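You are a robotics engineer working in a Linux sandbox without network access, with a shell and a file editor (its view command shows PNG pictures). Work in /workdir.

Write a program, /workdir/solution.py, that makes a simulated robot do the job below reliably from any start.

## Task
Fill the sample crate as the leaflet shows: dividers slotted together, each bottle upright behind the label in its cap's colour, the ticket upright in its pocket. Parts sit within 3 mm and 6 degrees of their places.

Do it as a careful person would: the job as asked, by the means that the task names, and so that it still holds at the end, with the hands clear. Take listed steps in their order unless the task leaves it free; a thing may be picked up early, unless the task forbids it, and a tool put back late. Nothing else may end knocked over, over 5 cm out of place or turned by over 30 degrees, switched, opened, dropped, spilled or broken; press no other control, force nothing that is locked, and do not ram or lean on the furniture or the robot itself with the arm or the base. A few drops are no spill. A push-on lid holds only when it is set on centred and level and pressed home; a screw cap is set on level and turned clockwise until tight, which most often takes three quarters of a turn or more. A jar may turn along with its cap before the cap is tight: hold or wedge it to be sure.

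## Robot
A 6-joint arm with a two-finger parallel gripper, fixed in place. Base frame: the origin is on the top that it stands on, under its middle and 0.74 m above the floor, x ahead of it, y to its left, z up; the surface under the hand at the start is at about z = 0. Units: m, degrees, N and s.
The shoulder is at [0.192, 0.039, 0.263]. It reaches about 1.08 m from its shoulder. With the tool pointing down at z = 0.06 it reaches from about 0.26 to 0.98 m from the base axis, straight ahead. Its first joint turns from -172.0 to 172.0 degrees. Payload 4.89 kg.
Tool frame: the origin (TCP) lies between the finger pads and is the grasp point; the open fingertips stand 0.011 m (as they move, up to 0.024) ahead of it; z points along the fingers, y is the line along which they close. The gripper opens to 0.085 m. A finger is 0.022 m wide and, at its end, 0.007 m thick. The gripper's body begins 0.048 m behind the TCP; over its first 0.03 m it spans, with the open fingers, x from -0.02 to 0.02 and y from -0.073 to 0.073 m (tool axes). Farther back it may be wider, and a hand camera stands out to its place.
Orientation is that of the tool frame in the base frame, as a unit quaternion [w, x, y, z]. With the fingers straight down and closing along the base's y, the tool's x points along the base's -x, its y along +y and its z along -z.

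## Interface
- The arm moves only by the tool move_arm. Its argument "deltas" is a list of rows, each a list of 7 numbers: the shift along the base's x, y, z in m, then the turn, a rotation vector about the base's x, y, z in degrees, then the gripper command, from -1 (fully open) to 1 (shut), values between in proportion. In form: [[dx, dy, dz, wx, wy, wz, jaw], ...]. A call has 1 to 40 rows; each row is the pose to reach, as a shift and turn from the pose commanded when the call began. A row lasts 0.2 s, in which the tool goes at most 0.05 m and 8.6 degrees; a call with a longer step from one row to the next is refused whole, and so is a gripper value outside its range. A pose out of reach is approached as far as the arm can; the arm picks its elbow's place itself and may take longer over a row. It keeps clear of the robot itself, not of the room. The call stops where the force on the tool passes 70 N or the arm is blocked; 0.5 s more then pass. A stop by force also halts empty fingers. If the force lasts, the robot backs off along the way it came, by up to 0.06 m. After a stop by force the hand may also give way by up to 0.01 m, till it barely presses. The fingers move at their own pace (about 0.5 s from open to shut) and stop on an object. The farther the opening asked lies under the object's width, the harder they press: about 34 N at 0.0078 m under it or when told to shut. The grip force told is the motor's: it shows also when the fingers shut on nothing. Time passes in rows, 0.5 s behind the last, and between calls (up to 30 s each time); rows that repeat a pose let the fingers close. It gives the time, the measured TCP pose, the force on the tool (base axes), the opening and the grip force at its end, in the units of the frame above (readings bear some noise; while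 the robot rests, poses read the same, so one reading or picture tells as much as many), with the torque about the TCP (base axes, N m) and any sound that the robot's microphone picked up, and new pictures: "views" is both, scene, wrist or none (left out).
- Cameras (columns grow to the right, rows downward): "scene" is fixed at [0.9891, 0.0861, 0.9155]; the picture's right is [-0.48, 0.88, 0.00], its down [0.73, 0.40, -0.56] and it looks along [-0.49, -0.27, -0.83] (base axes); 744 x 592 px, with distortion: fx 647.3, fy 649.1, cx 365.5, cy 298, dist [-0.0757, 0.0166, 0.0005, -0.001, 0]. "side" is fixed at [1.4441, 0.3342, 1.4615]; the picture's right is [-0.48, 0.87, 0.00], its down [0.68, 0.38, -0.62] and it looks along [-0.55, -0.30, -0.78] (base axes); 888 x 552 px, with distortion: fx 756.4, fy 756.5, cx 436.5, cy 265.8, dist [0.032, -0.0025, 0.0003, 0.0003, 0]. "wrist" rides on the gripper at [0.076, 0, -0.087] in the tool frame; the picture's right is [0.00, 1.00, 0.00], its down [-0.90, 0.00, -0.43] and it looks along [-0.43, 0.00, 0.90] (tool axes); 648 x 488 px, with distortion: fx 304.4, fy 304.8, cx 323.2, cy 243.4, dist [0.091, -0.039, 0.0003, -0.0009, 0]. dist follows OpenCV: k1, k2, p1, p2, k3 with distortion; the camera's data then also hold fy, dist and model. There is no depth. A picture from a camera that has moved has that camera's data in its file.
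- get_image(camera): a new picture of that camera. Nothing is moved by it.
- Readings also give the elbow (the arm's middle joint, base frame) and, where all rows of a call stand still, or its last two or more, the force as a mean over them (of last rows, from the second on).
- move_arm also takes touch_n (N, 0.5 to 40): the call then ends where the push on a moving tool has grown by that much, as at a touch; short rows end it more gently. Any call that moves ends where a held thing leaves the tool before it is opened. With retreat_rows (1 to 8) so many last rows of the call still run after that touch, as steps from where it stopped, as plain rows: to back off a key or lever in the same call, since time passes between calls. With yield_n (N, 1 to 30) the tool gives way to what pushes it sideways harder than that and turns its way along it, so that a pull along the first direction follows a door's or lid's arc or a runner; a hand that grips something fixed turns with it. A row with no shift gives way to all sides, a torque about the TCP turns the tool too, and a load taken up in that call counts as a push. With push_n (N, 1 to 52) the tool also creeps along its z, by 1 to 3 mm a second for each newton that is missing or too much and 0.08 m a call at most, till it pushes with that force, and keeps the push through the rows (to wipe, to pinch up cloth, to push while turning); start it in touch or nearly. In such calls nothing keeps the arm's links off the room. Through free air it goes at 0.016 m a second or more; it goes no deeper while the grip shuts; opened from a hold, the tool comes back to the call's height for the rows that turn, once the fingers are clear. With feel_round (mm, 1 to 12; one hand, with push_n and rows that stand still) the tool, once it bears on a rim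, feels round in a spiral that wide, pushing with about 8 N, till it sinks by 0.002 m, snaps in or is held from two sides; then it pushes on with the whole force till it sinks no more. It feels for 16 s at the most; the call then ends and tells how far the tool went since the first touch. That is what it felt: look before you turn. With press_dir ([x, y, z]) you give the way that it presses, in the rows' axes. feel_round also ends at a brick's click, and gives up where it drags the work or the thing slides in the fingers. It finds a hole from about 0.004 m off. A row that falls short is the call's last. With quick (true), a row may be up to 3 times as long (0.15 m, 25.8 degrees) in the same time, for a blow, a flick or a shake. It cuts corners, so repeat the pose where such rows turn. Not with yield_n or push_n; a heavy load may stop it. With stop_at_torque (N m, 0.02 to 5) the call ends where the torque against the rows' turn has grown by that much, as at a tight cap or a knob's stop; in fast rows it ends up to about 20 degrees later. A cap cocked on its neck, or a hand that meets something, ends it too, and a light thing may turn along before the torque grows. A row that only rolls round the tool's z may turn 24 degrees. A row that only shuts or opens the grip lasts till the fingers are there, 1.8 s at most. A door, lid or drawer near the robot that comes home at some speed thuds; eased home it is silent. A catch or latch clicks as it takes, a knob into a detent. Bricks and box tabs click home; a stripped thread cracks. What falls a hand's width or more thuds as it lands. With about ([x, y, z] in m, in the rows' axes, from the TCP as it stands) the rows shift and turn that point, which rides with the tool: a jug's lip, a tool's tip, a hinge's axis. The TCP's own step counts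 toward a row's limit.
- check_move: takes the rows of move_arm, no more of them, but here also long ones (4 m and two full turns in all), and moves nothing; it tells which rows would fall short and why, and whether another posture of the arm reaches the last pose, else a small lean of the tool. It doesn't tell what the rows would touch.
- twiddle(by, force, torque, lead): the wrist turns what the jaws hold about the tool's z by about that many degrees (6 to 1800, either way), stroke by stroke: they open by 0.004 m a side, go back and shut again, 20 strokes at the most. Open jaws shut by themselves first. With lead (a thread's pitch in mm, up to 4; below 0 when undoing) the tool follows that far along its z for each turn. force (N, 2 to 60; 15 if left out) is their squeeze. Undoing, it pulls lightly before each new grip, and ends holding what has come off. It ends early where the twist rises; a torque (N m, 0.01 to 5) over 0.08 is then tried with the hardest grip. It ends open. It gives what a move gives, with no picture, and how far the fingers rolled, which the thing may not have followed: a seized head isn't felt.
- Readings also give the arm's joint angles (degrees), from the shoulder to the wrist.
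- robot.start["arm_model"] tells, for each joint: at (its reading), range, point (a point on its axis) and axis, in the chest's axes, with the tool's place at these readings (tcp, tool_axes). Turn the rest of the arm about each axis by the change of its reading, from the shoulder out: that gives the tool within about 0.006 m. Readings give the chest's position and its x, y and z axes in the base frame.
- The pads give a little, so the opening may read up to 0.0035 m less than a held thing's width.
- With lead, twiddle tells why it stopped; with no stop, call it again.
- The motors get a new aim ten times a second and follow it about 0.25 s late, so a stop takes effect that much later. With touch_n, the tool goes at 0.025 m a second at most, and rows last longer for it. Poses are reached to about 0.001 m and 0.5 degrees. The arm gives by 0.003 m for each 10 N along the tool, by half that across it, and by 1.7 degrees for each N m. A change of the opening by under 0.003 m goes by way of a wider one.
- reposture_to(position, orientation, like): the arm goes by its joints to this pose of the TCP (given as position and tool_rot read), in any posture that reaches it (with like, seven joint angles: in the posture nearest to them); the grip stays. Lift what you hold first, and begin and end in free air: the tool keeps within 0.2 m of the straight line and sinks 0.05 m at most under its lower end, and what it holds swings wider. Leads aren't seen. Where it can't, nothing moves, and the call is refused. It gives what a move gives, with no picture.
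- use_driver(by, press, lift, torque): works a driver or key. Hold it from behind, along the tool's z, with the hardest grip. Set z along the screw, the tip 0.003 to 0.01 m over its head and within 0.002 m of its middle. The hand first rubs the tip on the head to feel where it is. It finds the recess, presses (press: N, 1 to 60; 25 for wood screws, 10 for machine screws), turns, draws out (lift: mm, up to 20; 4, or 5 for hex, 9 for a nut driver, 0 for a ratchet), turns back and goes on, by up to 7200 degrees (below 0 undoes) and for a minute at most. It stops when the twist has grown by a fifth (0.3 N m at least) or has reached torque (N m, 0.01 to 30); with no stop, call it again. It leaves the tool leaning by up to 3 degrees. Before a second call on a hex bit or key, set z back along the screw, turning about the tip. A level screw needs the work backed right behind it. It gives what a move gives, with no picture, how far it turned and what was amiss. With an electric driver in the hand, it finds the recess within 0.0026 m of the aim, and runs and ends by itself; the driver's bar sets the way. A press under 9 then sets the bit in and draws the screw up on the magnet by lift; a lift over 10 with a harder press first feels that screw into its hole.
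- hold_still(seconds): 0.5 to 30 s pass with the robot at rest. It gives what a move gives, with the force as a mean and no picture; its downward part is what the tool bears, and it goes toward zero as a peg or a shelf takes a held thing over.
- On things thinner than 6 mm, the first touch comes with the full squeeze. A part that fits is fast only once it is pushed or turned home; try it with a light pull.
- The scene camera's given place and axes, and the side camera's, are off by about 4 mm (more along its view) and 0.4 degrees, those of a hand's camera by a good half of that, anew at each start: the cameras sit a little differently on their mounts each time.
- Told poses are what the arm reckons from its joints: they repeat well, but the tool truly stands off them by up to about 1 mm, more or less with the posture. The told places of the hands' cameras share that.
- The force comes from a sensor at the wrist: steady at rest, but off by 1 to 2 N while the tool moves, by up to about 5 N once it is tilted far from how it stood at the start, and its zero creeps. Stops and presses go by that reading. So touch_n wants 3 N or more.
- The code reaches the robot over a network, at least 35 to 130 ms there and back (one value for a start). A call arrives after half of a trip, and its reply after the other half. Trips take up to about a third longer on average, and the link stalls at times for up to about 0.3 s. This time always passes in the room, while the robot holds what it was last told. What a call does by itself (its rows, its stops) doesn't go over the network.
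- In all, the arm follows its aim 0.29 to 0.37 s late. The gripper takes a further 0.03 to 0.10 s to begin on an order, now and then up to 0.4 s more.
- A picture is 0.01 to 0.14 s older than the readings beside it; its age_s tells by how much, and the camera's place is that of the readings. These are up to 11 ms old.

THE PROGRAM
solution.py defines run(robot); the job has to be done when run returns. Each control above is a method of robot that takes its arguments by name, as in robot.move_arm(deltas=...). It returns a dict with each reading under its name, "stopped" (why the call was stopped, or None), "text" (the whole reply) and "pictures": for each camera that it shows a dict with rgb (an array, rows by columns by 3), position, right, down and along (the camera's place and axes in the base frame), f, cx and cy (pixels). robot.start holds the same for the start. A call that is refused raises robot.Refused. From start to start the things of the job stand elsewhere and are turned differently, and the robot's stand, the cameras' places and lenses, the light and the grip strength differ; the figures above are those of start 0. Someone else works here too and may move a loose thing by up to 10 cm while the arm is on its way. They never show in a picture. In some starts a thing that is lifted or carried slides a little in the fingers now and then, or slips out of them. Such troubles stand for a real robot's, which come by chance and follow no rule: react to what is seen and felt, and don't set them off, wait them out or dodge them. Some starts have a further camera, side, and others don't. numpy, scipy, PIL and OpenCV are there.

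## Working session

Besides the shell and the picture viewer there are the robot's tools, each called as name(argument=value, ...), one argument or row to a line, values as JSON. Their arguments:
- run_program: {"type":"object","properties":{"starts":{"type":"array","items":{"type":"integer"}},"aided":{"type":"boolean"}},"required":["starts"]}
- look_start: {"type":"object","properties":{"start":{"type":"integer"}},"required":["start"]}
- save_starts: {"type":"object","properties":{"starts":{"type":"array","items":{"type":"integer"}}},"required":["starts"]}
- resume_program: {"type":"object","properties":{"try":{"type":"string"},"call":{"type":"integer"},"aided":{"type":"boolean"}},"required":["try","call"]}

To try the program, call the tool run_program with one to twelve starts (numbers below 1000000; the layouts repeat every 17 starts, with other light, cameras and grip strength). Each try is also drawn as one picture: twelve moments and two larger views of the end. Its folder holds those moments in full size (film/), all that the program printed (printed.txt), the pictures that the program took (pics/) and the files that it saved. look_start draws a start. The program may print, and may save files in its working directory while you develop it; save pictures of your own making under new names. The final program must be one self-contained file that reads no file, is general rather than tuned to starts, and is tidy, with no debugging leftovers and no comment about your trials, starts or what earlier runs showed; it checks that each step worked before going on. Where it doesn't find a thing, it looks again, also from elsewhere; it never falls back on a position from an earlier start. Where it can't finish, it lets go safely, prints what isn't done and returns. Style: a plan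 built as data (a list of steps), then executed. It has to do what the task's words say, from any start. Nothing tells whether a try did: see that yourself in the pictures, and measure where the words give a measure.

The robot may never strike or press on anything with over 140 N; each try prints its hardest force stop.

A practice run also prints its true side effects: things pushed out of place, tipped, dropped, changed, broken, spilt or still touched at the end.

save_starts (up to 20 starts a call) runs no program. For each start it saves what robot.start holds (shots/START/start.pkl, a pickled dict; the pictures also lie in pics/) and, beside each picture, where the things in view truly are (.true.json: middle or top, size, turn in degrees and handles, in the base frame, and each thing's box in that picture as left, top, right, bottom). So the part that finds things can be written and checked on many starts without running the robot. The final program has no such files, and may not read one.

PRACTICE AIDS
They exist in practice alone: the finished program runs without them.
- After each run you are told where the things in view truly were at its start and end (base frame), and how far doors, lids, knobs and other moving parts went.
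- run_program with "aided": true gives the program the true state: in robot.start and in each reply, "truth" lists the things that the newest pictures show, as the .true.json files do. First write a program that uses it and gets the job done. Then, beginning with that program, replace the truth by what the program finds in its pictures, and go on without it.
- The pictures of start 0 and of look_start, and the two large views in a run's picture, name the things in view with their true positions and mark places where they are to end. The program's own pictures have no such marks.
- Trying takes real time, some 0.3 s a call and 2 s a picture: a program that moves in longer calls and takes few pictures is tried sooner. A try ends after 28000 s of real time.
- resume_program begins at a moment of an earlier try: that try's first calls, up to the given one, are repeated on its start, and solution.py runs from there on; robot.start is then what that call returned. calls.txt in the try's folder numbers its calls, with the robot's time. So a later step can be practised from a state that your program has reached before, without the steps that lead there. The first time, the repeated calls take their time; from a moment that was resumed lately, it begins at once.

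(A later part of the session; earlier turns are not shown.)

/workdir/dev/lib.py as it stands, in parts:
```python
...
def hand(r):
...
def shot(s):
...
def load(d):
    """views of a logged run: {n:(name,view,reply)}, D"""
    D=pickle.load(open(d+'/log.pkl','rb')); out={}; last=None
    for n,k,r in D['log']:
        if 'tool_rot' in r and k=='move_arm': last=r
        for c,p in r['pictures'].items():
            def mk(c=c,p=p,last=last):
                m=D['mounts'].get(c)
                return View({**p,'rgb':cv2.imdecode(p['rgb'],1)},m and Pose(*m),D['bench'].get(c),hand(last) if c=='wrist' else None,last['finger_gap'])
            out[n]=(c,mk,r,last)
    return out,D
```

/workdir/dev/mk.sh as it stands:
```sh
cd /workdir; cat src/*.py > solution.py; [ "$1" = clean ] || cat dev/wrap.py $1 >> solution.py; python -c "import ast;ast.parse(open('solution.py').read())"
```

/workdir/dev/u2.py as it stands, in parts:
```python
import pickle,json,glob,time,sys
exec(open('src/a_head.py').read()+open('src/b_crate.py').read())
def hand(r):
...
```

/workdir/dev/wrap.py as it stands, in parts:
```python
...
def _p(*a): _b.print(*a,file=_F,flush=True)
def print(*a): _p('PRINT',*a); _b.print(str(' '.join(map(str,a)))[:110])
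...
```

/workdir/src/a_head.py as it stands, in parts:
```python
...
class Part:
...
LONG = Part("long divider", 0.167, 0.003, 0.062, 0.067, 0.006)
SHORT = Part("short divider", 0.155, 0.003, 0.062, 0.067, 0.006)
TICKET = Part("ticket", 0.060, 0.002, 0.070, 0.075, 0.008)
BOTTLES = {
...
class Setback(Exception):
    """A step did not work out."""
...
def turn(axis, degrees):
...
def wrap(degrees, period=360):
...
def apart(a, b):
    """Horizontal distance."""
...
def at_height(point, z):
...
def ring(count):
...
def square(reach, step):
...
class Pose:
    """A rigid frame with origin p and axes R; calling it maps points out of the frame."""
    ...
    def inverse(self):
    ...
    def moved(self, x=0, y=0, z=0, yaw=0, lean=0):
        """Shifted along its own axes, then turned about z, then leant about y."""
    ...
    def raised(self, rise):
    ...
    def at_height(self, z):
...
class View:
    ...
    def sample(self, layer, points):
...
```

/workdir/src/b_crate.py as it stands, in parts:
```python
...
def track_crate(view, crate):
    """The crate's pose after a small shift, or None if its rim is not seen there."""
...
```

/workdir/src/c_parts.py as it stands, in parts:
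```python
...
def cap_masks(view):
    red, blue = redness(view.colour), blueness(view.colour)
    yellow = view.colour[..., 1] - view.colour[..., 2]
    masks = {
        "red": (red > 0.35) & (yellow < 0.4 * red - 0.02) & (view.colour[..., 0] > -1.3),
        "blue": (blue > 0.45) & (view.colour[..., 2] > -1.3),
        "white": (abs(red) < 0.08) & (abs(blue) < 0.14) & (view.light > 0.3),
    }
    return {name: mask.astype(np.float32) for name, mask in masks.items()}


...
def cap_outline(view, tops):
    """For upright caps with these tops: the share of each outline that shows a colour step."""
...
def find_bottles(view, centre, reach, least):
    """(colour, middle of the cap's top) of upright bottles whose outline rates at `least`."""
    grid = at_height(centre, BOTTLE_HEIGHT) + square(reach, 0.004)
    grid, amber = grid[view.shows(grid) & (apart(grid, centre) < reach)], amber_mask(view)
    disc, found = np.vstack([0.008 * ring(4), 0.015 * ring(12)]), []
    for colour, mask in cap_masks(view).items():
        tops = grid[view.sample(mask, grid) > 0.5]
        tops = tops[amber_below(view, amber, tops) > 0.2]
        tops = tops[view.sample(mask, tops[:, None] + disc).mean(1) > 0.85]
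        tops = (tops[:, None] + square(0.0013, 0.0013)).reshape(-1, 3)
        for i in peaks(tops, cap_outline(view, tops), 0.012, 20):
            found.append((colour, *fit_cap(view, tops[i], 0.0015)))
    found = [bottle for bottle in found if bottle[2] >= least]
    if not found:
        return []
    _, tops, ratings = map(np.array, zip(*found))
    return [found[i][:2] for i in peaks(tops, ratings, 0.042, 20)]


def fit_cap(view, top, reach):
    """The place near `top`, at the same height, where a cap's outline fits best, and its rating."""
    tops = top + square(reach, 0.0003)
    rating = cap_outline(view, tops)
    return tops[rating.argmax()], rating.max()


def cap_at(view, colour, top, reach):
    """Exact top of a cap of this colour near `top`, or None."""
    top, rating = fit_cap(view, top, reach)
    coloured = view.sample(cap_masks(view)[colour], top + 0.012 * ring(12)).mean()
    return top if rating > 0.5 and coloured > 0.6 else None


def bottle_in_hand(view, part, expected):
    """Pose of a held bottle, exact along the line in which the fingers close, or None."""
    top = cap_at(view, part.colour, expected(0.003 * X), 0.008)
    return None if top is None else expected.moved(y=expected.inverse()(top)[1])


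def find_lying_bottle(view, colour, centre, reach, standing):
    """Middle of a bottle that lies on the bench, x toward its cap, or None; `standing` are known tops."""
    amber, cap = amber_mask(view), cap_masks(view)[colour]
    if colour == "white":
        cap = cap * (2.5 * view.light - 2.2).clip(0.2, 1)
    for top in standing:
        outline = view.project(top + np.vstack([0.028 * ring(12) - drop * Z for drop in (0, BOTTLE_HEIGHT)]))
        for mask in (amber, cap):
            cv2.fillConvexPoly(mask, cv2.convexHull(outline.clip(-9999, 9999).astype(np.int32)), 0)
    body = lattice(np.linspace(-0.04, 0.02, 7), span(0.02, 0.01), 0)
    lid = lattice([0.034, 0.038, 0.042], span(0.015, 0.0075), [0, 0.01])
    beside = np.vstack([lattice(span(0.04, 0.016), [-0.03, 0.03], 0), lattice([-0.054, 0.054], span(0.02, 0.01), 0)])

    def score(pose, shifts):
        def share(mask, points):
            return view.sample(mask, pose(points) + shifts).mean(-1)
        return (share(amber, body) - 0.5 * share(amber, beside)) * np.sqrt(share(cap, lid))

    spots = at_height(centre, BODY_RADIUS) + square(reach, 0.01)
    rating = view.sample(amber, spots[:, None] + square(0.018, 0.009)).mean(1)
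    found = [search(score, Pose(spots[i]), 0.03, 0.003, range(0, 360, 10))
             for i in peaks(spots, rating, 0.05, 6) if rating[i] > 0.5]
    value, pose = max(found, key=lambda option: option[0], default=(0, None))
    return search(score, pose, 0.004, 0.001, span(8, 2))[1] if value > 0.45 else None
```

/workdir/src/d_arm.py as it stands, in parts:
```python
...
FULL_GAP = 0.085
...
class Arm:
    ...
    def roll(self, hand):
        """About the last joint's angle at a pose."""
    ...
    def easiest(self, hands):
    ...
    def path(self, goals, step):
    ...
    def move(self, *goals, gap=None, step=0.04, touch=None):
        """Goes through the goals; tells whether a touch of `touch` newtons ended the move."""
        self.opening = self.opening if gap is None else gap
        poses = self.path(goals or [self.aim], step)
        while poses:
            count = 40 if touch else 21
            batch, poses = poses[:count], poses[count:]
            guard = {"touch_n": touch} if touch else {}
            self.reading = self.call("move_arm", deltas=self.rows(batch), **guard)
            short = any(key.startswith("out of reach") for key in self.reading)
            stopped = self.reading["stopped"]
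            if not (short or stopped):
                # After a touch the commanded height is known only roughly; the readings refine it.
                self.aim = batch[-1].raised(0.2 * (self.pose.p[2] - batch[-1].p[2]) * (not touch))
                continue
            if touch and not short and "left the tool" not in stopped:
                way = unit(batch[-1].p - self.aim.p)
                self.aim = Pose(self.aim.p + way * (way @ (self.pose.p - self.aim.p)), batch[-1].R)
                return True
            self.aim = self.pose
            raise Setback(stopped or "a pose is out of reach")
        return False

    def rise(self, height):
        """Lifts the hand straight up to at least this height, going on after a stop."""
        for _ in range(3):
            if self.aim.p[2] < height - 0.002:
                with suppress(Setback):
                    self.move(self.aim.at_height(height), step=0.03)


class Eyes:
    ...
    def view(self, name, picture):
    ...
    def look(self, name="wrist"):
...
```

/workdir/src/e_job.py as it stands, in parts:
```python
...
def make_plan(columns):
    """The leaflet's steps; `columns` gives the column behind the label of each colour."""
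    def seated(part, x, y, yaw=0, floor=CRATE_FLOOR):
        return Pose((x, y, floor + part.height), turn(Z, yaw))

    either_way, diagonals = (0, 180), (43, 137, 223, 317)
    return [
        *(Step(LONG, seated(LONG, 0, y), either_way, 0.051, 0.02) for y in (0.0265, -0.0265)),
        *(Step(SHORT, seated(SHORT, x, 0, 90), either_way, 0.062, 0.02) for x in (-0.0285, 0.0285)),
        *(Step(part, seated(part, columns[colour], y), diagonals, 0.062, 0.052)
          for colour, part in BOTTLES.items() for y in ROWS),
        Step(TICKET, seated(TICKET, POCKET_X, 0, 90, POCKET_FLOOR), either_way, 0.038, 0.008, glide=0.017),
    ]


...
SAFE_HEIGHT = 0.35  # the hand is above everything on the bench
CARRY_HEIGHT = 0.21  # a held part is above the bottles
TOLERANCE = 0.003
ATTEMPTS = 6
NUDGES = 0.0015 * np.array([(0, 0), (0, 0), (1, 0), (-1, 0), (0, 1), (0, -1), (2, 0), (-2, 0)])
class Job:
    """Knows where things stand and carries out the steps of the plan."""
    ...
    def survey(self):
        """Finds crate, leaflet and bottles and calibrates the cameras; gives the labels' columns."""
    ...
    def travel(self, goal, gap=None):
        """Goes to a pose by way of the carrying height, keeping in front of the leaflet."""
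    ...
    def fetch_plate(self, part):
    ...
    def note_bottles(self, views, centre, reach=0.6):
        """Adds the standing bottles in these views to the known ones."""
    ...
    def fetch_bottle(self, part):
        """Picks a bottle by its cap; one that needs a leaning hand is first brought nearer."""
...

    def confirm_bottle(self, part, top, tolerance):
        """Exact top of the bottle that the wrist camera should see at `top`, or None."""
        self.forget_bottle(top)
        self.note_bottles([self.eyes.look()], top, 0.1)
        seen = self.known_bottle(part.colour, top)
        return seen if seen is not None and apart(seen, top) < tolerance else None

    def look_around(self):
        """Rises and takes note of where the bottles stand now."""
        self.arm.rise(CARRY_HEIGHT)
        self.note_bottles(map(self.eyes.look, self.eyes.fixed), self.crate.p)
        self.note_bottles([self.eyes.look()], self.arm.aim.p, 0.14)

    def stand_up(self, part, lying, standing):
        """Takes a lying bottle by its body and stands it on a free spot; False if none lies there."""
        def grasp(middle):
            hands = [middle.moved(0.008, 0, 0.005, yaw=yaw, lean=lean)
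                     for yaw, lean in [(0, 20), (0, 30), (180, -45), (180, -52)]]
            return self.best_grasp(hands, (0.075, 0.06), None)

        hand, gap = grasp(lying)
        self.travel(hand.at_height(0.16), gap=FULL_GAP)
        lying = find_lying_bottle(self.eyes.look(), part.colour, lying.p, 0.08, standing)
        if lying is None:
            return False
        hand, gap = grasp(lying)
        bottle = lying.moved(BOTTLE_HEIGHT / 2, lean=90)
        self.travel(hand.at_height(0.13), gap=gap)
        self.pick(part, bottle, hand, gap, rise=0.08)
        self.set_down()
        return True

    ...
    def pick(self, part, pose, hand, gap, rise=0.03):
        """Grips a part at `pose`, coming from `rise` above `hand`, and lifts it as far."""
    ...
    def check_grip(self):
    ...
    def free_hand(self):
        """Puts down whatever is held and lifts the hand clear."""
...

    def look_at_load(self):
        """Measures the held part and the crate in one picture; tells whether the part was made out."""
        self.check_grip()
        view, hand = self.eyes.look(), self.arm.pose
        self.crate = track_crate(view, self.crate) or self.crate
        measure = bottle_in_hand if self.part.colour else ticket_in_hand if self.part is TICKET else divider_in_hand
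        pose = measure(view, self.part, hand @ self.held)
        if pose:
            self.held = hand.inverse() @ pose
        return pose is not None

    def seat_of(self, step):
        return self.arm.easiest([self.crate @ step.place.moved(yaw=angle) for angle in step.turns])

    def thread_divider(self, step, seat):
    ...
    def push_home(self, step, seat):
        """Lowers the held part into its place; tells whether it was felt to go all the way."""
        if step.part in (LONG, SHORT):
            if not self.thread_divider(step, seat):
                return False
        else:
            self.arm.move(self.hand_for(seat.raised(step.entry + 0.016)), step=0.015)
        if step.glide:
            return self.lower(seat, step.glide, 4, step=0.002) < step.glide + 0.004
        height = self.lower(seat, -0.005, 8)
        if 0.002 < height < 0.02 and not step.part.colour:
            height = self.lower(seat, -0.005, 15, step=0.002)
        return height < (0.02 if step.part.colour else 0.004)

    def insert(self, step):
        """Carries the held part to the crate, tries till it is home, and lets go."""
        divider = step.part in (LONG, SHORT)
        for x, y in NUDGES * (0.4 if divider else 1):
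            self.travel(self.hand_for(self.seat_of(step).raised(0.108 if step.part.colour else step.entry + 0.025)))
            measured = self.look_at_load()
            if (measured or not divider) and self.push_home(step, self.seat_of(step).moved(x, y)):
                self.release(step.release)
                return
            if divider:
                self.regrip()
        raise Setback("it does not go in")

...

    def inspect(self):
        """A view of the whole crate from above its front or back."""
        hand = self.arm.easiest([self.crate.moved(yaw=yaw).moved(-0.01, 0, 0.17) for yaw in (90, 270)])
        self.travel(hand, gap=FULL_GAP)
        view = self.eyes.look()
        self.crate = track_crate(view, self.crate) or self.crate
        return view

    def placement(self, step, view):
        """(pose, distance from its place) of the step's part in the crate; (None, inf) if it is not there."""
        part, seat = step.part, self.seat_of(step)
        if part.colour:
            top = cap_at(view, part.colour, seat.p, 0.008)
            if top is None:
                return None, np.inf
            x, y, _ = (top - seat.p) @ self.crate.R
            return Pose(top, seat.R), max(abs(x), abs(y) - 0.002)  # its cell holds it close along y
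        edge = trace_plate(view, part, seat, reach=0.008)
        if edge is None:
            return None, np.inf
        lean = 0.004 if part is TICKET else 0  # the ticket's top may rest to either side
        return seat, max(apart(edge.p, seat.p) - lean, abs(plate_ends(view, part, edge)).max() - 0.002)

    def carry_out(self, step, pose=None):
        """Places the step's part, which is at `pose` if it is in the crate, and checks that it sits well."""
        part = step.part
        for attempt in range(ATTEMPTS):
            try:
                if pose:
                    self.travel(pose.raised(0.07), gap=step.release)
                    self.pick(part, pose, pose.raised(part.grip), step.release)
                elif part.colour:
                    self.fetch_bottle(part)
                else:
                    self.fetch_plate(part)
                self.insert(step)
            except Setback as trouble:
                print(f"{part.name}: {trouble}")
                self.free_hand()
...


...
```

View /workdir/v/a.png

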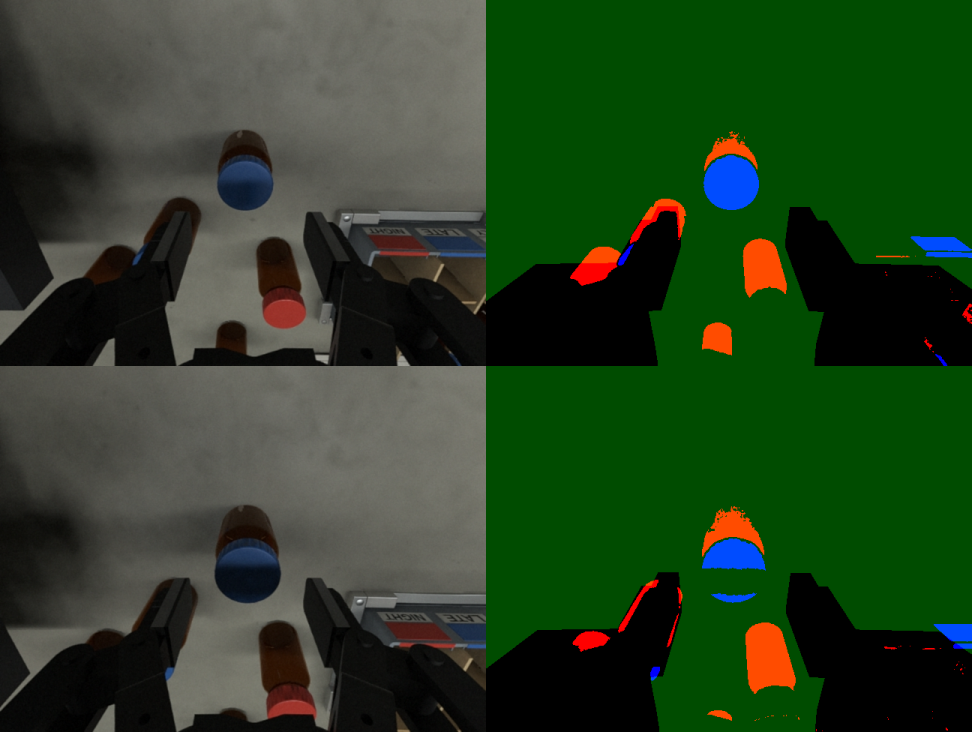

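```bash
cd /workdir && sed -i "s/            out\[n\]=(c,mk,r,last)/            if last: out[n]=(c,mk,r,last)/" dev/lib.py && python -W ignore dev/w3.py 010 011 2>&1 | tail -11
```

```text
white 1 105 [-0.  -0.5] [0.7 0.7] [1.3 1.7]
white 0 96 [ 0.5 -0.2] [0.6 0.5] [1.8 1. ]
white -1 87 [0.9 0.2] [20.6 20.7] [99. 99.]
blue 1 76 [ 0.1 -0.6] [0.7 0.6] [1.3 2.1]
blue 0 61 [-0.1 -0.1] [0.6 0.5] [1.3 1.5]
blue -1 52 [ 0.1 -0. ] [0.6 0.4] [1.3 1.1]
red 1 44 [ 0.2 -0.3] [0.7 0.5] [1.7 2.3]
red 0 36 [-0.2 -0. ] [0.7 0.5] [1.7 1.2]
red -1 28 [-0.2  0. ] [0.7 0.5] [1.9 1. ]
[('011_start6', 177, -1, 99, 99), ('011_start20', 277, 1, -0.9, -2.1), ('011_start24', 228, 1, 0.6, -2.3)]
```

```bash
cd /workdir && for s in 19 20 24; do grep -B14 "PLACEMENT ('[a-z]*-capped bottle', 4" runs/011_start$s/log.txt | grep -v '^  ' | cut -c1-150; done; grep -h "LOOK_AT_LOAD ('[a-z]*-capped" runs/01[01]_*/log.txt | python -c "
import sys,re,numpy as np
A=[]
for l in sys.stdin:
    a=re.findall(r'\[([^\]]*)\]',l); m=[float(x) for x in a[0].replace(',',' ').split()]; t=[float(x) for x in a[1].split()]; A.append((m[1],m[1]+t[1],m[0],t[0],'white' in l))
A=np.array(A); print(len(A),A.mean(0).round(2),A.std(0).round(2),np.corrcoef(A[:,0],A[:,1])[0,1].round(2)); print(A[abs(A[:,0])>1].round(1))"
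```

```text
PLACEMENT ('ticket', -1.3, 'true', '[-0.5  1.1  0. ] yaw -0.1 tilt 2')
PLACEMENT ('white-capped bottle', 0.3, 'true', '[-0.7  0.6  0. ] yaw 35.9 tilt 0')
PLACEMENT ('white-capped bottle', 0.9, 'true', '[0.2 0.6 0. ] yaw 57.9 tilt 0')
PLACEMENT ('white-capped bottle', 1.5, 'true', '[ 0.2 -0.4  0. ] yaw 74.9 tilt 0')
PLACEMENT ('blue-capped bottle', 0.6, 'true', '[0.3 0.6 0. ] yaw -51.1 tilt 0')
PLACEMENT ('blue-capped bottle', 0.0, 'true', '[ 0.2 -0.4  0. ] yaw 52.9 tilt 0')
PLACEMENT ('blue-capped bottle', 0.3, 'true', '[-0.8 -0.4  0. ] yaw -45.1 tilt 0')
PLACEMENT ('red-capped bottle', 0.3, 'true', '[-0.7 -0.5  0. ] yaw 13.9 tilt 0')
PLACEMENT ('red-capped bottle', 4.2, 'true', '[-3.8  0.5  0. ] yaw 21.9 tilt 0')
PLACEMENT ('red-capped bottle', 0.6, 'true', '[-0.8 -1.5  0. ] yaw -70.1 tilt 0')
PLACEMENT ('ticket', -1.3, 'true', '[-0.5  1.1  0. ] yaw -0.1 tilt 2')
PLACEMENT ('red-capped bottle', 4.2, 'true', '[-3.8  0.5  0. ] yaw 21.9 tilt 0')
PLACEMENT ('ticket', -0.9, 'true', '[0.7 1.1 0. ] yaw -0.2 tilt 2')
PLACEMENT ('white-capped bottle', 0.4, 'true', '[0.7 1.9 0. ] yaw 21.8 tilt 0')
PLACEMENT ('white-capped bottle', 0.0, 'true', '[-0.2  0.4  0. ] yaw 56.8 tilt 0')
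PLACEMENT ('white-capped bottle', 1.3, 'true', '[1.1 1.1 0. ] yaw 8.8 tilt 0')
PLACEMENT ('blue-capped bottle', 0.2, 'true', '[1.  2.4 0. ] yaw -54.2 tilt 0')
PLACEMENT ('blue-capped bottle', 0.8, 'true', '[0.1 1.  0. ] yaw -84.2 tilt 0')
PLACEMENT ('blue-capped bottle', 0.4, 'true', '[ 0.7 -0.5  0. ] yaw 87.8 tilt 0')
PLACEMENT ('red-capped bottle', 0.2, 'true', '[-0.1  1.5  0. ] yaw -0.2 tilt 0')
PLACEMENT ('red-capped bottle', 4.7, 'true', '[-3.8  1.5  0. ] yaw 29.8 tilt 0')
PLACEMENT ('red-capped bottle', 0.4, 'true', '[0.9 0.  0. ] yaw 50.8 tilt 0')
PLACEMENT ('ticket', -0.9, 'true', '[0.7 1.1 0. ] yaw -0.2 tilt 2')
PLACEMENT ('red-capped bottle', 4.7, 'true', '[-3.8  1.5  0. ] yaw 29.8 tilt 0')
PLACEMENT ('ticket', -1.5, 'true', '[-0.3  0.6  0. ] yaw 0.0 tilt 0')
PLACEMENT ('white-capped bottle', 0.6, 'true', '[0.7 0.6 0. ] yaw 35.0 tilt 0')
PLACEMENT ('white-capped bottle', 0.9, 'true', '[-0.3  1.6  0. ] yaw 57.0 tilt 0')
PLACEMENT ('white-capped bottle', 0.9, 'true', '[-0.3  0.6  0. ] yaw 50.0 tilt 0')
PLACEMENT ('blue-capped bottle', 0.6, 'true', '[0.7 0.6 0. ] yaw -55.0 tilt 0')
PLACEMENT ('blue-capped bottle', 0.6, 'true', '[0.7 0.6 0. ] yaw -10.0 tilt 0')
PLACEMENT ('blue-capped bottle', 0.6, 'true', '[-1.3  0.6  0. ] yaw -89.0 tilt 0')
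PLACEMENT ('red-capped bottle', 0.6, 'true', '[0.7 0.7 0. ] yaw -7.0 tilt 0')
PLACEMENT ('red-capped bottle', 4.5, 'true', '[-4.3  1.7  0. ] yaw -9.0 tilt 0')
PLACEMENT ('red-capped bottle', 0.6, 'true', '[-0.3 -0.3  0. ] yaw 36.0 tilt 0')
PLACEMENT ('ticket', -1.5, 'true', '[-0.3  0.6  0. ] yaw 0.0 tilt 0')
PLACEMENT ('red-capped bottle', 4.5, 'true', '[-4.3  1.7  0. ] yaw -9.0 tilt 0')
81 [-0.31  0.07  0.06 -0.14  0.36] [0.67 0.37 0.29 0.6  0.48] 0.06
[[ 1.4  0.7 -0.3  0.8  0. ]
 [-1.1  0.6  0.  -0.5  1. ]
 [-1.1  0.1  0.  -1.3  1. ]
 [-1.4  0.4  0.2 -0.7  0. ]
 [-1.7  0.  -0.4 -1.1  0. ]
 [-1.3 -0.4  0.1  0.6  1. ]
 [-1.3  0.   0.1 -0.7  1. ]
 [-1.2  0.  -0.  -0.9  1. ]
 [-1.4  0.4  0.1  0.2  1. ]
 [-1.2  0.1  0.  -0.6  1. ]
 [-1.8 -0.4  0.1  0.3  0. ]
 [-1.4 -0.1 -0.4 -0.6  0. ]
 [-2.  -0.7  0.  -1.   0. ]]
```

View /workdir/v/a.png

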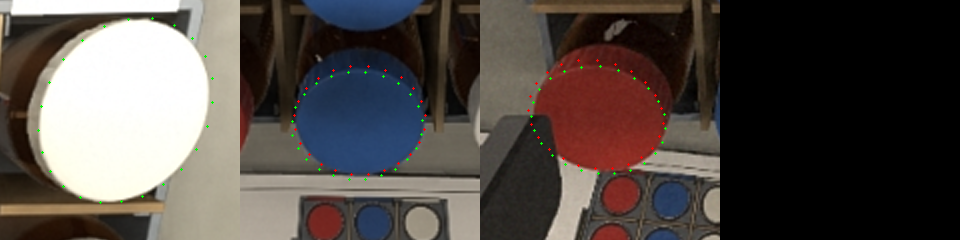

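```bash
cd /workdir && cat > dev/w4.py <<'E'
from lib import *
for d in sys.argv[1:]:
    D=pickle.load(open(d+'/log.pkl','rb')); C=Pose(*D['crate']); k0=0; print(d)
    for n,k,r in D['log']:
        if k!='move_arm': continue
        q=C.inverse()(r['position'])
        if abs(q[0]-.0903)<.003 and abs(q[1])<.004 and q[2]<.2:
            b=[C.inverse()(t['centre']) for t in r['truth'] if 'red' in t['name']]; b=min(b,key=lambda p:abs(p[1]))
            t=[t for t in r['truth'] if 'ticket' in t['name']][0]
            print(' ',n,np.round(q*1000,1),r['finger_gap'],r['contact_force'],'bottle',np.round(b*1000,1),'ticket',np.round(C.inverse()(t['centre'])*1000,1),t['tilt'])
E
python dev/w4.py runs/011_start19 runs/011_start24 runs/011_start25
for w in ticket divider; do grep -h "LOOK_AT_LOAD ('[a-z ]*$w" runs/01[01]_*/log.txt | python -c "
import sys,re,numpy as np
A=[]
for l in sys.stdin:
    a=re.findall(r'\[([^\]]*)\]',l); m=[float(x) for x in a[0].replace(',',' ').split()]; t=[float(x) for x in a[1].split()]; A.append((m[1],m[1]+t[1],m[0],m[0]+t[0]))
A=np.array(A); print(len(A),A.mean(0).round(2),A.std(0).round(2),np.corrcoef(A[:,0],A[:,1])[0,1].round(2),np.corrcoef(A[:,2],A[:,3])[0,1].round(2))"; done
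python - <<'E'
import pickle,numpy as np,glob
np.set_printoptions(suppress=True)
for d in glob.glob('runs/011_*')[:5]:
    R=pickle.load(open(d+'/log.pkl','rb'))['res']; R=R[R[:,-1]==0]; h=len(R)//2
    f=lambda A:np.round(np.r_[A[:,4:7].mean(0)*1000,A[:,7:10].mean(0)],2)
    print(d[-7:],f(R[:h]),f(R[h:]),'sd',np.round(np.r_[R[:,4:7].std(0)*1000,R[:,7:10].std(0)],2))
E
```

```text
runs/011_start19
  270 [ 90.5   0.6 158.7] 0.0018 [0.6, 0.6, 0.3] bottle [56.2 -0.6 49. ] ticket [ 90.2   0.3 116. ] 0
  272 [ 89.7   0.  149.7] 0.0018 [1.0, 0.5, 0.6] bottle [56.2 -0.6 49. ] ticket [ 89.2  -0.7 107. ] 0
  273 [ 89.9  -0.1 112.2] 0.0018 [0.2, -0.1, 0.0] bottle [56.2 -0.6 49. ] ticket [89.2 -0.7 70. ] 0
  274 [ 89.9  -0.1 112.1] 0.008 [0.1, 0.0, 0.0] bottle [53.2  0.4 49. ] ticket [89.2 -0.7 53. ] 2
  275 [ 90.    0.  163.1] 0.008 [0.1, 0.6, -1.2] bottle [53.2  0.4 49. ] ticket [89.2 -0.7 53. ] 2
runs/011_start24
  284 [ 90.4   0.2 158.9] 0.0016 [0.3, 0.3, 0.5] bottle [56.8  1.7 49. ] ticket [ 90.8   0.7 116. ] 0
  286 [ 90.3   0.1 149.7] 0.0016 [-0.2, 0.0, 0.8] bottle [56.8  1.7 49. ] ticket [ 89.8   0.7 107. ] 0
  287 [ 90.1  -0.1 112.4] 0.0016 [0.2, 0.3, 0.6] bottle [56.8  1.7 49. ] ticket [89.8 -0.3 70. ] 0
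  288 [ 90.1  -0.1 112.4] 0.0081 [0.5, 0.2, 0.6] bottle [52.8  1.7 49. ] ticket [89.8 -0.3 53. ] 0
  289 [ 90.1   0.4 162.7] 0.0081 [-0.2, 0.4, 0.2] bottle [52.8  1.7 49. ] ticket [89.8 -0.3 53. ] 0
runs/011_start25
  268 [ 90.2   0.3 159. ] 0.0016 [-0.5, -0.6, 0.6] bottle [58.3  0.7 49. ] ticket [ 90.2   1.5 116. ] 0
  270 [ 91.6   0.4 150. ] 0.0016 [-0.1, -0.7, 0.1] bottle [58.3  0.7 49. ] ticket [ 91.6   1.5 107. ] 0
  271 [ 91.6   0.7 112.8] 0.0016 [-0.4, -1.0, 0.0] bottle [58.3  0.7 49. ] ticket [91.6  1.5 70. ] 0
  272 [ 91.6   0.7 112.8] 0.008 [-0.6, -0.5, 0.2] bottle [55.5  0.7 49. ] ticket [90.2  1.5 53. ] 0
  273 [ 91.2   0.5 163.1] 0.008 [-0.5, -1.1, -0.1] bottle [55.5  0.7 49. ] ticket [90.2  1.5 53. ] 0
8 [-0.06  0.04  0.   -0.16] [0.29 0.48 0.24 0.61] -0.25 0.5
36 [-0.13 -0.01 -0.29  0.15] [0.51 0.37 0.51 0.62] -0.24 0.63
start15 [-0.26 -0.08  0.01  0.03 -0.    0.  ] [-0.14  0.13  0.01  0.02 -0.05  0.01] sd [0.28 0.29 0.22 0.11 0.13 0.13]
start25 [ 0.17 -0.05  0.02  0.03  0.03 -0.04] [ 0.47  0.11 -0.03  0.02  0.06 -0.06] sd [0.34 0.29 0.24 0.13 0.13 0.13]
start19 [-0.06  0.13  0.01 -0.01  0.1  -0.04] [ 0.03  0.35 -0.02 -0.    0.04  0.01] sd [0.29 0.29 0.27 0.15 0.12 0.14]
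_start6 [-0.11 -0.06  0.    0.03  0.02 -0.04] [-0.03  0.12 -0.03  0.01 -0.   -0.03] sd [0.27 0.3  0.25 0.13 0.13 0.14]
start20 [ 0.04 -0.21 -0.03  0.02 -0.04 -0.05] [-0.04 -0.25 -0.01  0.06  0.02 -0.03] sd [0.29 0.28 0.24 0.14 0.14 0.14]
```

```bash
cd /workdir && cat > dev/ed.py <<'E'
def ed(f,*pairs):
    f='src/'+f; s=open(f).read()
    for a,b in zip(pairs[::2],pairs[1::2]):
        if isinstance(a,tuple):
            i=s.index(a[0]); j=s.index(a[1],i) if a[1] else len(s); s=s[:i]+b+s[j:]
        else:
            assert s.count(a)==1,(s.count(a),a); s=s.replace(a,b)
    open(f,'w').write(s)
E
python - <<'E'
import sys; sys.path.append('dev')
from ed import ed
ed('c_parts.py',
('    masks = {\n','    return {name: mask'),'''    lit = view.colour.max(-1) > -2.2
    overexposed = view.picture["rgb"].min(-1) > 225
    masks = {
        "red": lit & (red > 0.3) & (yellow < 0.4 * red - 0.02),
        "blue": lit & (blue > 0.4),
        "white": lit & (abs(red) < 0.08) & (abs(blue) < 0.14) | overexposed,
    }
''',
('def cap_at(','def find_lying_bottle'),'''def cap_at(view, colour, top, reach):
    """Exact top of a cap of this colour near `top`, or None."""
    tops = top + square(reach, 0.001)
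    tops = tops[view.sample(cap_masks(view)[colour], tops[:, None] + 0.012 * ring(12)).mean(1) > 0.7]
    if not len(tops):
        return None
    top, rating = fit_cap(view, tops[cap_outline(view, tops).argmax()])
    return top if rating > 0.6 else None


''',
'def fit_cap(view, top, reach):','def fit_cap(view, top):',
'tops = top + square(reach, 0.0003)','tops = top + square(0.0015, 0.0003)',
'fit_cap(view, tops[i], 0.0015)','fit_cap(view, tops[i])')
E
cat > dev/w5.py <<'E'
from lib import *
from multiprocessing import Pool
def f(d):
    V,D=load(d); out=[]; rng=np.random.default_rng(0); seen=set(); C=Pose(*D['crate'])
    for n,(c,mk,r,last) in V.items():
        H=hand(last)
        if c!='wrist' or not .05<last['finger_gap']<.065 or H.p[2]>.16: continue
        key=tuple(np.round(H.p*200)); 
        if key in seen: continue
        seen.add(key)
        v=mk(); B=[t for t in r['truth'] if 'bottle' in t['name']]
        t=min(B,key=lambda t:apart(t['centre'],H.p)); top=at_height(t['centre'],.088); col=t['name'].split('-')[0]
        if apart(top,H.p)>.015: continue
        g=cap_at(v,col,at_height(H.p,.088),.03)
        out.append(('pos',d[5:],n,col,9 if g is None else apart(g,top),0 if g is None else fit_cap(v,g)[1]))
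        for k in range(3):
            q=top+turn(Z,rng.uniform(0,360))@X*rng.uniform(.04,.09)
            g=cap_at(v,col,q,.03)
            if g is not None and min(apart(b['centre'],g) for b in B if col in b['name'])>.005: out.append(('neg',d[5:],n,col,apart(g,q),fit_cap(v,g)[1],np.round(C.inverse()(g)[:2],2),round(min(apart(b['centre'],g) for b in B),3)))
        for cl,g in find_bottles(v,top,.1,.62):
            if min([apart(b['centre'],g) for b in B if cl in b['name']] or [9])>.006: out.append(('ghost',d[5:],n,cl,apart(g,top),fit_cap(v,g)[1],np.round(C.inverse()(g)[:2],2),round(min(apart(b['centre'],g) for b in B),3)))
    return out
R=sum(Pool(2).map(f,[d for k in sys.argv[1:] for d in glob.glob(f'runs/{k}_*')]),[])
for col in('white','blue','red'):
    A=np.array([r[4:6] for r in R if r[0]=='pos' and r[3]==col]); print(col,len(A),'err',np.round(np.percentile(A[:,0],[50,95,100])*1000,1),'rating',np.round(np.sort(A[:,1])[:5],2))
for k in('neg','ghost'):
    L=sorted([r for r in R if r[0]==k],key=lambda r:-r[5]); print(k,len(L))
    for r in L[:7]: print('  ',*r[1:4],round(r[4],3),round(r[5],2),*r[6:])
print([r[1:3] for r in R if r[0]=='pos' and r[4]>.002])
E
python -W ignore dev/w5.py 010 011 2>&1 | tail -22
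```

```text
white 59 err [0.6 1.3 1.5] rating [0.68 0.68 0.7  0.71 0.72]
blue 67 err [0.8 1.4 1.6] rating [0.8  0.81 0.82 0.82 0.82]
red 50 err [0.8 1.3 1.4] rating [0.78 0.79 0.79 0.81 0.82]
neg 3
   011_start15 193 blue 0.04 0.67 [ 0.26 -0.18] 0.007
   011_start17 168 blue 0.04 0.66 [ 0.21 -0.18] 0.009
   011_start17 238 blue 0.041 0.63 [ 0.21 -0.17] 0.007
ghost 0
[]
```

```bash
cd /workdir && python - <<'E'
import sys; sys.path.append('dev')
from ed import ed
ed('c_parts.py','return top if rating > 0.6 else None','return top if rating > 0.55 else None')
ed('d_arm.py',
('                # After a touch the commanded','                continue'),'''                self.aim = self.refined(batch[-1])
''',
'    def rise(self, height):','''    def refined(self, aim):
        """The commanded pose, which each stop blurs, drawn a little toward the measured one."""
        twist = Rotation.from_matrix(self.pose.R @ aim.R.T).as_rotvec(degrees=True)
        return Pose(aim.p + 0.15 * (self.pose.p - aim.p), turn(twist, 0.1) @ aim.R)

    def rise(self, height):''')
ed('e_job.py','glide=0.017','glide=0.023',
('    def confirm_bottle(','    def stand_up('),'''    def confirm_bottle(self, part, top, tolerance):
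        """Exact top of the bottle that the wrist camera should see at `top`, or None; notes its neighbours."""
        view = self.eyes.look()
        self.note_bottles([view], top, 0.1)
        seen = cap_at(view, part.colour, top, 0.03)
        return seen if seen is not None and apart(seen, top) < tolerance else None

    def look_around(self):
        """Rises, turns the hand for a fresh view and takes note of where the bottles stand now."""
        arm = self.arm
        arm.rise(CARRY_HEIGHT)
        turned = arm.aim.moved(yaw=arm.roll(arm.aim) - wrap(arm.roll(arm.aim) + 70, 300))
        if turned.tilt < 1:
            arm.move(turned)
        self.note_bottles(map(self.eyes.look, self.eyes.fixed), self.crate.p)
        self.note_bottles([self.eyes.look()], arm.aim.p, 0.14)

''',
('    def look_at_load(','    def seat_of('),'''    def look_at_load(self):
        """Measures the crate and a held plate in one picture; tells whether the plate was made out."""
        self.check_grip()
        view, hand = self.eyes.look(), self.arm.pose
        self.crate = track_crate(view, self.crate) or self.crate
        if self.part.colour:
            return False
        measure = ticket_in_hand if self.part is TICKET else divider_in_hand
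        pose = measure(view, self.part, hand @ self.held)
        if pose:
            self.held = Pose(hand.inverse()(pose.p) * (1, 0, 1), self.held.R)
        return pose is not None

''',
('    def inspect(','    def placement('),'''    def inspect(self, hand=None):
        """A view of the crate from a pose of the hand, or of all of it from above its front or back."""
        sides = [self.crate.moved(yaw=yaw).moved(-0.01, 0, 0.17) for yaw in (90, 270)]
        self.travel(hand or self.arm.easiest(sides), gap=FULL_GAP)
        view = self.eyes.look()
        self.crate = track_crate(view, self.crate) or self.crate
        return view

''',
('    def carry_out(',None),'''    def check(self, step, tolerance, view):
        """(pose of the step's part, whether it sits well); a doubt gets a closer look."""
        pose, error = self.placement(step, view)
        if error >= tolerance:
            nearer, error = self.placement(step, self.inspect(self.seat_of(step).moved(-0.03).at_height(0.16)))
            pose = nearer or pose
        return pose, error < tolerance

    def carry_out(self, step, pose=None):
        """Places the step's part, which is at `pose` if it is in the crate, till it is seen to sit well."""
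        part = step.part
        for attempt in range(ATTEMPTS):
            try:
                if pose:
                    self.travel(pose.raised(0.07), gap=step.release)
                    self.pick(part, pose, pose.raised(part.grip), step.release)
                elif part.colour:
                    self.fetch_bottle(part)
                else:
                    self.fetch_plate(part)
                self.insert(step)
            except Setback as trouble:
                print(f"{part.name}: {trouble}")
                with suppress(Setback):
                    self.free_hand()
                    self.look_around()
            pose, seated = self.check(step, AIM if attempt < 2 else TOLERANCE, self.inspect())
            if seated:
                return
        raise Setback(f"the {part.name} could not be placed")

    def review(self, plan):
        """Sets right the bottles and the ticket, if later steps have shifted them."""
        for _ in range(ATTEMPTS):
            view = self.inspect()
            checks = [(step, *self.check(step, TOLERANCE, view)) for step in plan if step.part not in DIVIDERS]
            shifted = [(step, pose) for step, pose, seated in checks if not seated]
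            if not shifted:
                return
            self.carry_out(*shifted[0])
        raise Setback(f"a {shifted[0][0].part.name} does not stay in its place")


def run(robot):
    job, to_do = Job(robot), ["the whole job"]
    try:
        plan = make_plan(job.survey())
        to_do = [step.part.name for step in plan] + ["the last check"]
        for step in plan:
            job.carry_out(step)
            to_do.pop(0)
        job.review(plan)
    except Setback as trouble:
        print(f"Stopped because {trouble}. Not done: {', '.join(to_do)}.")
    finally:
        with suppress(Setback):
            job.free_hand()
        job.arm.rise(SAFE_HEIGHT)
''',
'TOLERANCE = 0.003\n','AIM, TOLERANCE = 0.002, 0.0026  # a part\'s distance from its place: striven for, and put up with\n',
'if step.part in (LONG, SHORT):','if step.part in DIVIDERS:',
'divider = step.part in (LONG, SHORT)','divider = step.part in DIVIDERS')
ed('a_head.py','TICKET = Part(','DIVIDERS = (LONG, SHORT)\nTICKET = Part(')
E
python dev/lint.py | grep -v 'unused local'; python -W ignore dev/w5.py 010 011 2>&1 | tail -11;  python -W ignore dev/w3.py 010 011 2>&1 | tail -1
```

```text
UNDEF top colour
long lines [576, 991, 1168, 1206, 1237] 1259
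red 50 err [0.8 1.3 1.4] rating [0.78 0.79 0.79 0.81 0.82]
neg 10
   011_start15 193 blue 0.04 0.67 [ 0.26 -0.18] 0.007
   011_start17 168 blue 0.04 0.66 [ 0.21 -0.18] 0.009
   011_start17 238 blue 0.041 0.63 [ 0.21 -0.17] 0.007
   011_start24 99 white 0.034 0.6 [ 0.08 -0.13] 0.058
   011_start25 113 white 0.042 0.59 [ 0.28 -0.01] 0.006
   011_start6 105 white 0.031 0.59 [ 0.1  -0.11] 0.058
   011_start6 195 blue 0.039 0.58 [ 0.01 -0.17] 0.007
ghost 0
[]
[('011_start20', 228, 1, -1.0, -2.2), ('011_start24', 228, 1, 0.7, -2.3)]
```

```bash
cd /workdir && cat > dev/inj.py <<'E'

_N={}
def _nth(k):
    _N[k]=_N.get(k,0)+1; return _N[k]
_l=Job.look_at_load
def _look(s):
    r=_l(s); n=_nth(s.part.name)
    if s.part is LONG and n==1: return False
    if s.part in (SHORT,TICKET) and n==1: raise Setback('injected')
    if s.part.colour=='white' and n==1: s.held=Pose(s.held.p+(.003*s.crate.R[:,0])@s.arm.pose.R,s.held.R)
    return r
Job.look_at_load=_look
_i=Job.insert
def _ins(s,st):
    k=2+int(abs(s.arm.robot.start['pictures']['scene']['position'][0])*1e4)%8
    if st.part.colour and _nth('b')==k+1:
        a=s.arm; a.move(a.aim.moved(lean=-42).raised(-.012),step=.01); a.move(gap=.06); a.move(a.aim.raised(.06)); a.move(gap=0); _p('INJECT topple',st.part.name)
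    return _i(s,st)
Job.insert=_ins
E
sh dev/mk.sh dev/inj.py
```

```text
(no output)
```

run_program(
  starts=[17,26,16],
  aided=true,
)

```text
start 17: the program ran to its end; ended at 530 s after 352 calls; force stops 0; side effects: none; picture: runs/012_start17/film.png
truly, at the start (base frame, m): long divider middle [0.81, -0.325, 0.036], turned 180.0 degrees; short divider middle [0.81, -0.245, 0.036], turned 180.0 degrees; long divider middle [0.81, -0.365, 0.036], turned 180.0 degrees; short divider middle [0.81, -0.285, 0.037], turned 180.0 degrees; lot ticket middle [0.81, -0.206, 0.04], turned 180.0 degrees; white-capped bottle middle [0.275, -0.274, 0.044], turned -20.0 degrees; white-capped bottle middle [0.473, -0.077, 0.044], turned 149.0 degrees; white-capped bottle middle [0.223, -0.451, 0.044], turned 104.0 degrees; blue-capped bottle middle [0.335, -0.107, 0.044], turned -100.0 degrees; blue-capped bottle middle [0.392, -0.364, 0.044], turned 64.0 degrees; blue-capped bottle middle [0.26, -0.186, 0.044], turned -129.0 degrees; red-capped bottle middle [0.374, -0.243, 0.044], turned -88.0 degrees; red-capped bottle middle [0.317, -0.403, 0.044], turned 88.0 degrees; red-capped bottle middle [0.174, -0.255, 0.044], turned -7.0 degrees; sample crate middle [0.547, -0.275, 0.028], turned 180.0 degrees; leaflet middle [0.615, -0.546, 0.133], turned -178.0 degrees
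truly, at the end (base frame, m): long divider middle [0.55, -0.301, 0.036], turned -180.0 degrees; short divider middle [0.521, -0.275, 0.036], turned 90.0 degrees; long divider middle [0.549, -0.248, 0.036], turned -180.0 degrees; short divider middle [0.578, -0.274, 0.036], turned 90.0 degrees; lot ticket middle [0.81, -0.206, 0.04], turned 180.0 degrees; white-capped bottle middle [0.607, -0.275, 0.049], turned 57.0 degrees; white-capped bottle middle [0.607, -0.328, 0.049], turned -178.0 degrees; white-capped bottle middle [0.607, -0.22, 0.049], turned -163.0 degrees; blue-capped bottle middle [0.55, -0.327, 0.049], turned -98.0 degrees; blue-capped bottle middle [0.392, -0.375, 0.024], turned -14.0 degrees; blue-capped bottle middle [0.55, -0.275, 0.049], turned -69.0 degrees; red-capped bottle middle [0.374, -0.243, 0.044], turned -88.0 degrees; red-capped bottle middle [0.317, -0.403, 0.044], turned 88.0 degrees; red-capped bottle middle [0.174, -0.255, 0.044], turned -7.0 degrees; sample crate middle [0.546, -0.275, 0.028], turned -180.0 degrees; leaflet middle [0.615, -0.546, 0.133], turned -178.0 degrees
short divider: injected
blue-capped bottle: it is not in the fingers
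blue-capped bottle: the hand cannot get at a bottle
blue-capped bottle: the hand cannot get at a bottle
blue-capped bottle: the hand cannot get at a bottle
blue-capped bottle: the hand cannot get at a bottle
blue-capped bottle: the hand cannot get at a bottle
blue-capped bottle: the hand cannot get at a bottle
Stopped because the blue-capped bottle could not be placed. Not done: blue-capped bottle, red-capped bottle, r

start 26: the program ran to its end; ended at 418 s after 261 calls; force stops 0; side effects: none; picture: runs/012_start26/film.png
truly, at the start (base frame, m): long divider middle [0.325, -0.29, 0.036], turned -90.0 degrees; short divider middle [0.245, -0.29, 0.036], turned -90.0 degrees; long divider middle [0.365, -0.29, 0.036], turned -90.0 degrees; short divider middle [0.285, -0.29, 0.037], turned -90.0 degrees; lot ticket middle [0.206, -0.29, 0.04], turned -90.0 degrees; white-capped bottle middle [0.274, -0.825, 0.044], turned 70.0 degrees; white-capped bottle middle [0.118, -0.725, 0.044], turned -61.0 degrees; white-capped bottle middle [0.446, -0.904, 0.044], turned -117.0 degrees; blue-capped bottle middle [0.147, -0.896, 0.044], turned -1.0 degrees; blue-capped bottle middle [0.362, -0.721, 0.044], turned 144.0 degrees; blue-capped bottle middle [0.176, -0.825, 0.044], turned -77.0 degrees; red-capped bottle middle [0.25, -0.714, 0.044], turned 47.0 degrees; red-capped bottle middle [0.369, -0.807, 0.044], turned -164.0 degrees; red-capped bottle middle [0.281, -0.919, 0.044], turned 114.0 degrees; sample crate middle [0.275, -0.553, 0.028], turned -90.0 degrees
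truly, at the end (base frame, m): long divider middle [0.303, -0.549, 0.036], turned -90.0 degrees; short divider middle [0.276, -0.577, 0.036], turned 0.0 degrees; long divider middle [0.25, -0.549, 0.036], turned -90.0 degrees; short divider middle [0.276, -0.52, 0.036], turned 0.0 degrees; lot ticket middle [0.206, -0.29, 0.04], turned -90.0 degrees; white-capped bottle middle [0.289, -0.835, 0.024], turned 85.0 degrees; white-capped bottle middle [0.33, -0.493, 0.049], turned -19.0 degrees; white-capped bottle middle [0.446, -0.904, 0.044], turned -117.0 degrees; blue-capped bottle middle [0.147, -0.896, 0.044], turned -1.0 degrees; blue-capped bottle middle [0.362, -0.721, 0.044], turned 144.0 degrees; blue-capped bottle middle [0.174, -0.825, 0.044], turned -78.0 degrees; red-capped bottle middle [0.25, -0.714, 0.044], turned 47.0 degrees; red-capped bottle middle [0.369, -0.807, 0.044], turned -164.0 degrees; red-capped bottle middle [0.281, -0.919, 0.044], turned 114.0 degrees; sample crate middle [0.276, -0.552, 0.028], turned -90.0 degrees; leaflet middle [0.548, -0.607, 0.133], turned -93.0 degrees
short divider: injected
white-capped bottle: it is not in the fingers
white-capped bottle: it is not in the fingers
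white-capped bottle: it is not in the fingers
white-capped bottle: it is not in the fingers
white-capped bottle: it is not in the fingers
white-capped bottle: it is not in the fingers
Stopped because the white-capped bottle could not be placed. Not done: white-capped bottle, white-capped bottl

start 16: the program ran to its end; ended at 501 s after 325 calls; force stops 0; side effects: none; picture: runs/012_start16/film.png
truly, at the start (base frame, m): long divider middle [0.435, 0.024, 0.036], turned -45.0 degrees; short divider middle [0.378, -0.032, 0.036], turned -45.0 degrees; long divider middle [0.463, 0.053, 0.036], turned -45.0 degrees; short divider middle [0.406, -0.004, 0.037], turned -45.0 degrees; lot ticket middle [0.351, -0.059, 0.04], turned -45.0 degrees; white-capped bottle middle [0.777, -0.39, 0.044], turned 115.0 degrees; white-capped bottle middle [0.556, -0.421, 0.044], turned -53.0 degrees; white-capped bottle middle [0.952, -0.325, 0.044], turned -96.0 degrees; blue-capped bottle middle [0.716, -0.572, 0.044], turned 28.0 degrees; blue-capped bottle middle [0.773, -0.266, 0.044], turned -145.0 degrees; blue-capped bottle middle [0.683, -0.463, 0.044], turned 1.0 degrees; red-capped bottle middle [0.697, -0.327, 0.044], turned 53.0 degrees; red-capped bottle middle [0.823, -0.331, 0.044], turned -142.0 degrees; red-capped bottle middle [0.886, -0.389, 0.044], turned 151.0 degrees; leaflet middle [0.725, 0.034, 0.133], turned -41.0 degrees; sample crate middle [0.586, -0.197, 0.028], turned -45.0 degrees
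truly, at the end (base frame, m): long divider middle [0.602, -0.177, 0.036], turned -45.0 degrees; short divider middle [0.603, -0.215, 0.036], turned 45.0 degrees; long divider middle [0.564, -0.214, 0.036], turned -45.0 degrees; short divider middle [0.563, -0.175, 0.036], turned 45.0 degrees; lot ticket middle [0.351, -0.059, 0.04], turned -45.0 degrees; white-capped bottle middle [0.543, -0.154, 0.049], turned 68.0 degrees; white-capped bottle middle [0.581, -0.118, 0.049], turned -85.0 degrees; white-capped bottle middle [0.506, -0.192, 0.049], turned -99.0 degrees; blue-capped bottle middle [0.583, -0.196, 0.049], turned -4.0 degrees; blue-capped bottle middle [0.779, -0.255, 0.024], turned 137.0 degrees; blue-capped bottle middle [0.62, -0.157, 0.049], turned 13.0 degrees; red-capped bottle middle [0.697, -0.328, 0.044], turned 52.0 degrees; red-capped bottle middle [0.823, -0.331, 0.044], turned -142.0 degrees; red-capped bottle middle [0.886, -0.389, 0.044], turned 151.0 degrees; sample crate middle [0.585, -0.197, 0.028], turned -45.0 degrees; leaflet middle [0.725, 0.034, 0.133], turned -41.0 degrees
short divider: injected
blue-capped bottle: it is not in the fingers
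blue-capped bottle: the hand cannot get at a bottle
blue-capped bottle: the hand cannot get at a bottle
blue-capped bottle: the hand cannot get at a bottle
blue-capped bottle: the hand cannot get at a bottle
blue-capped bottle: the hand cannot get at a bottle
blue-capped bottle: the hand cannot get at a bottle
Stopped because the blue-capped bottle could not be placed. Not done: blue-capped bottle, red-capped bottle, r
```

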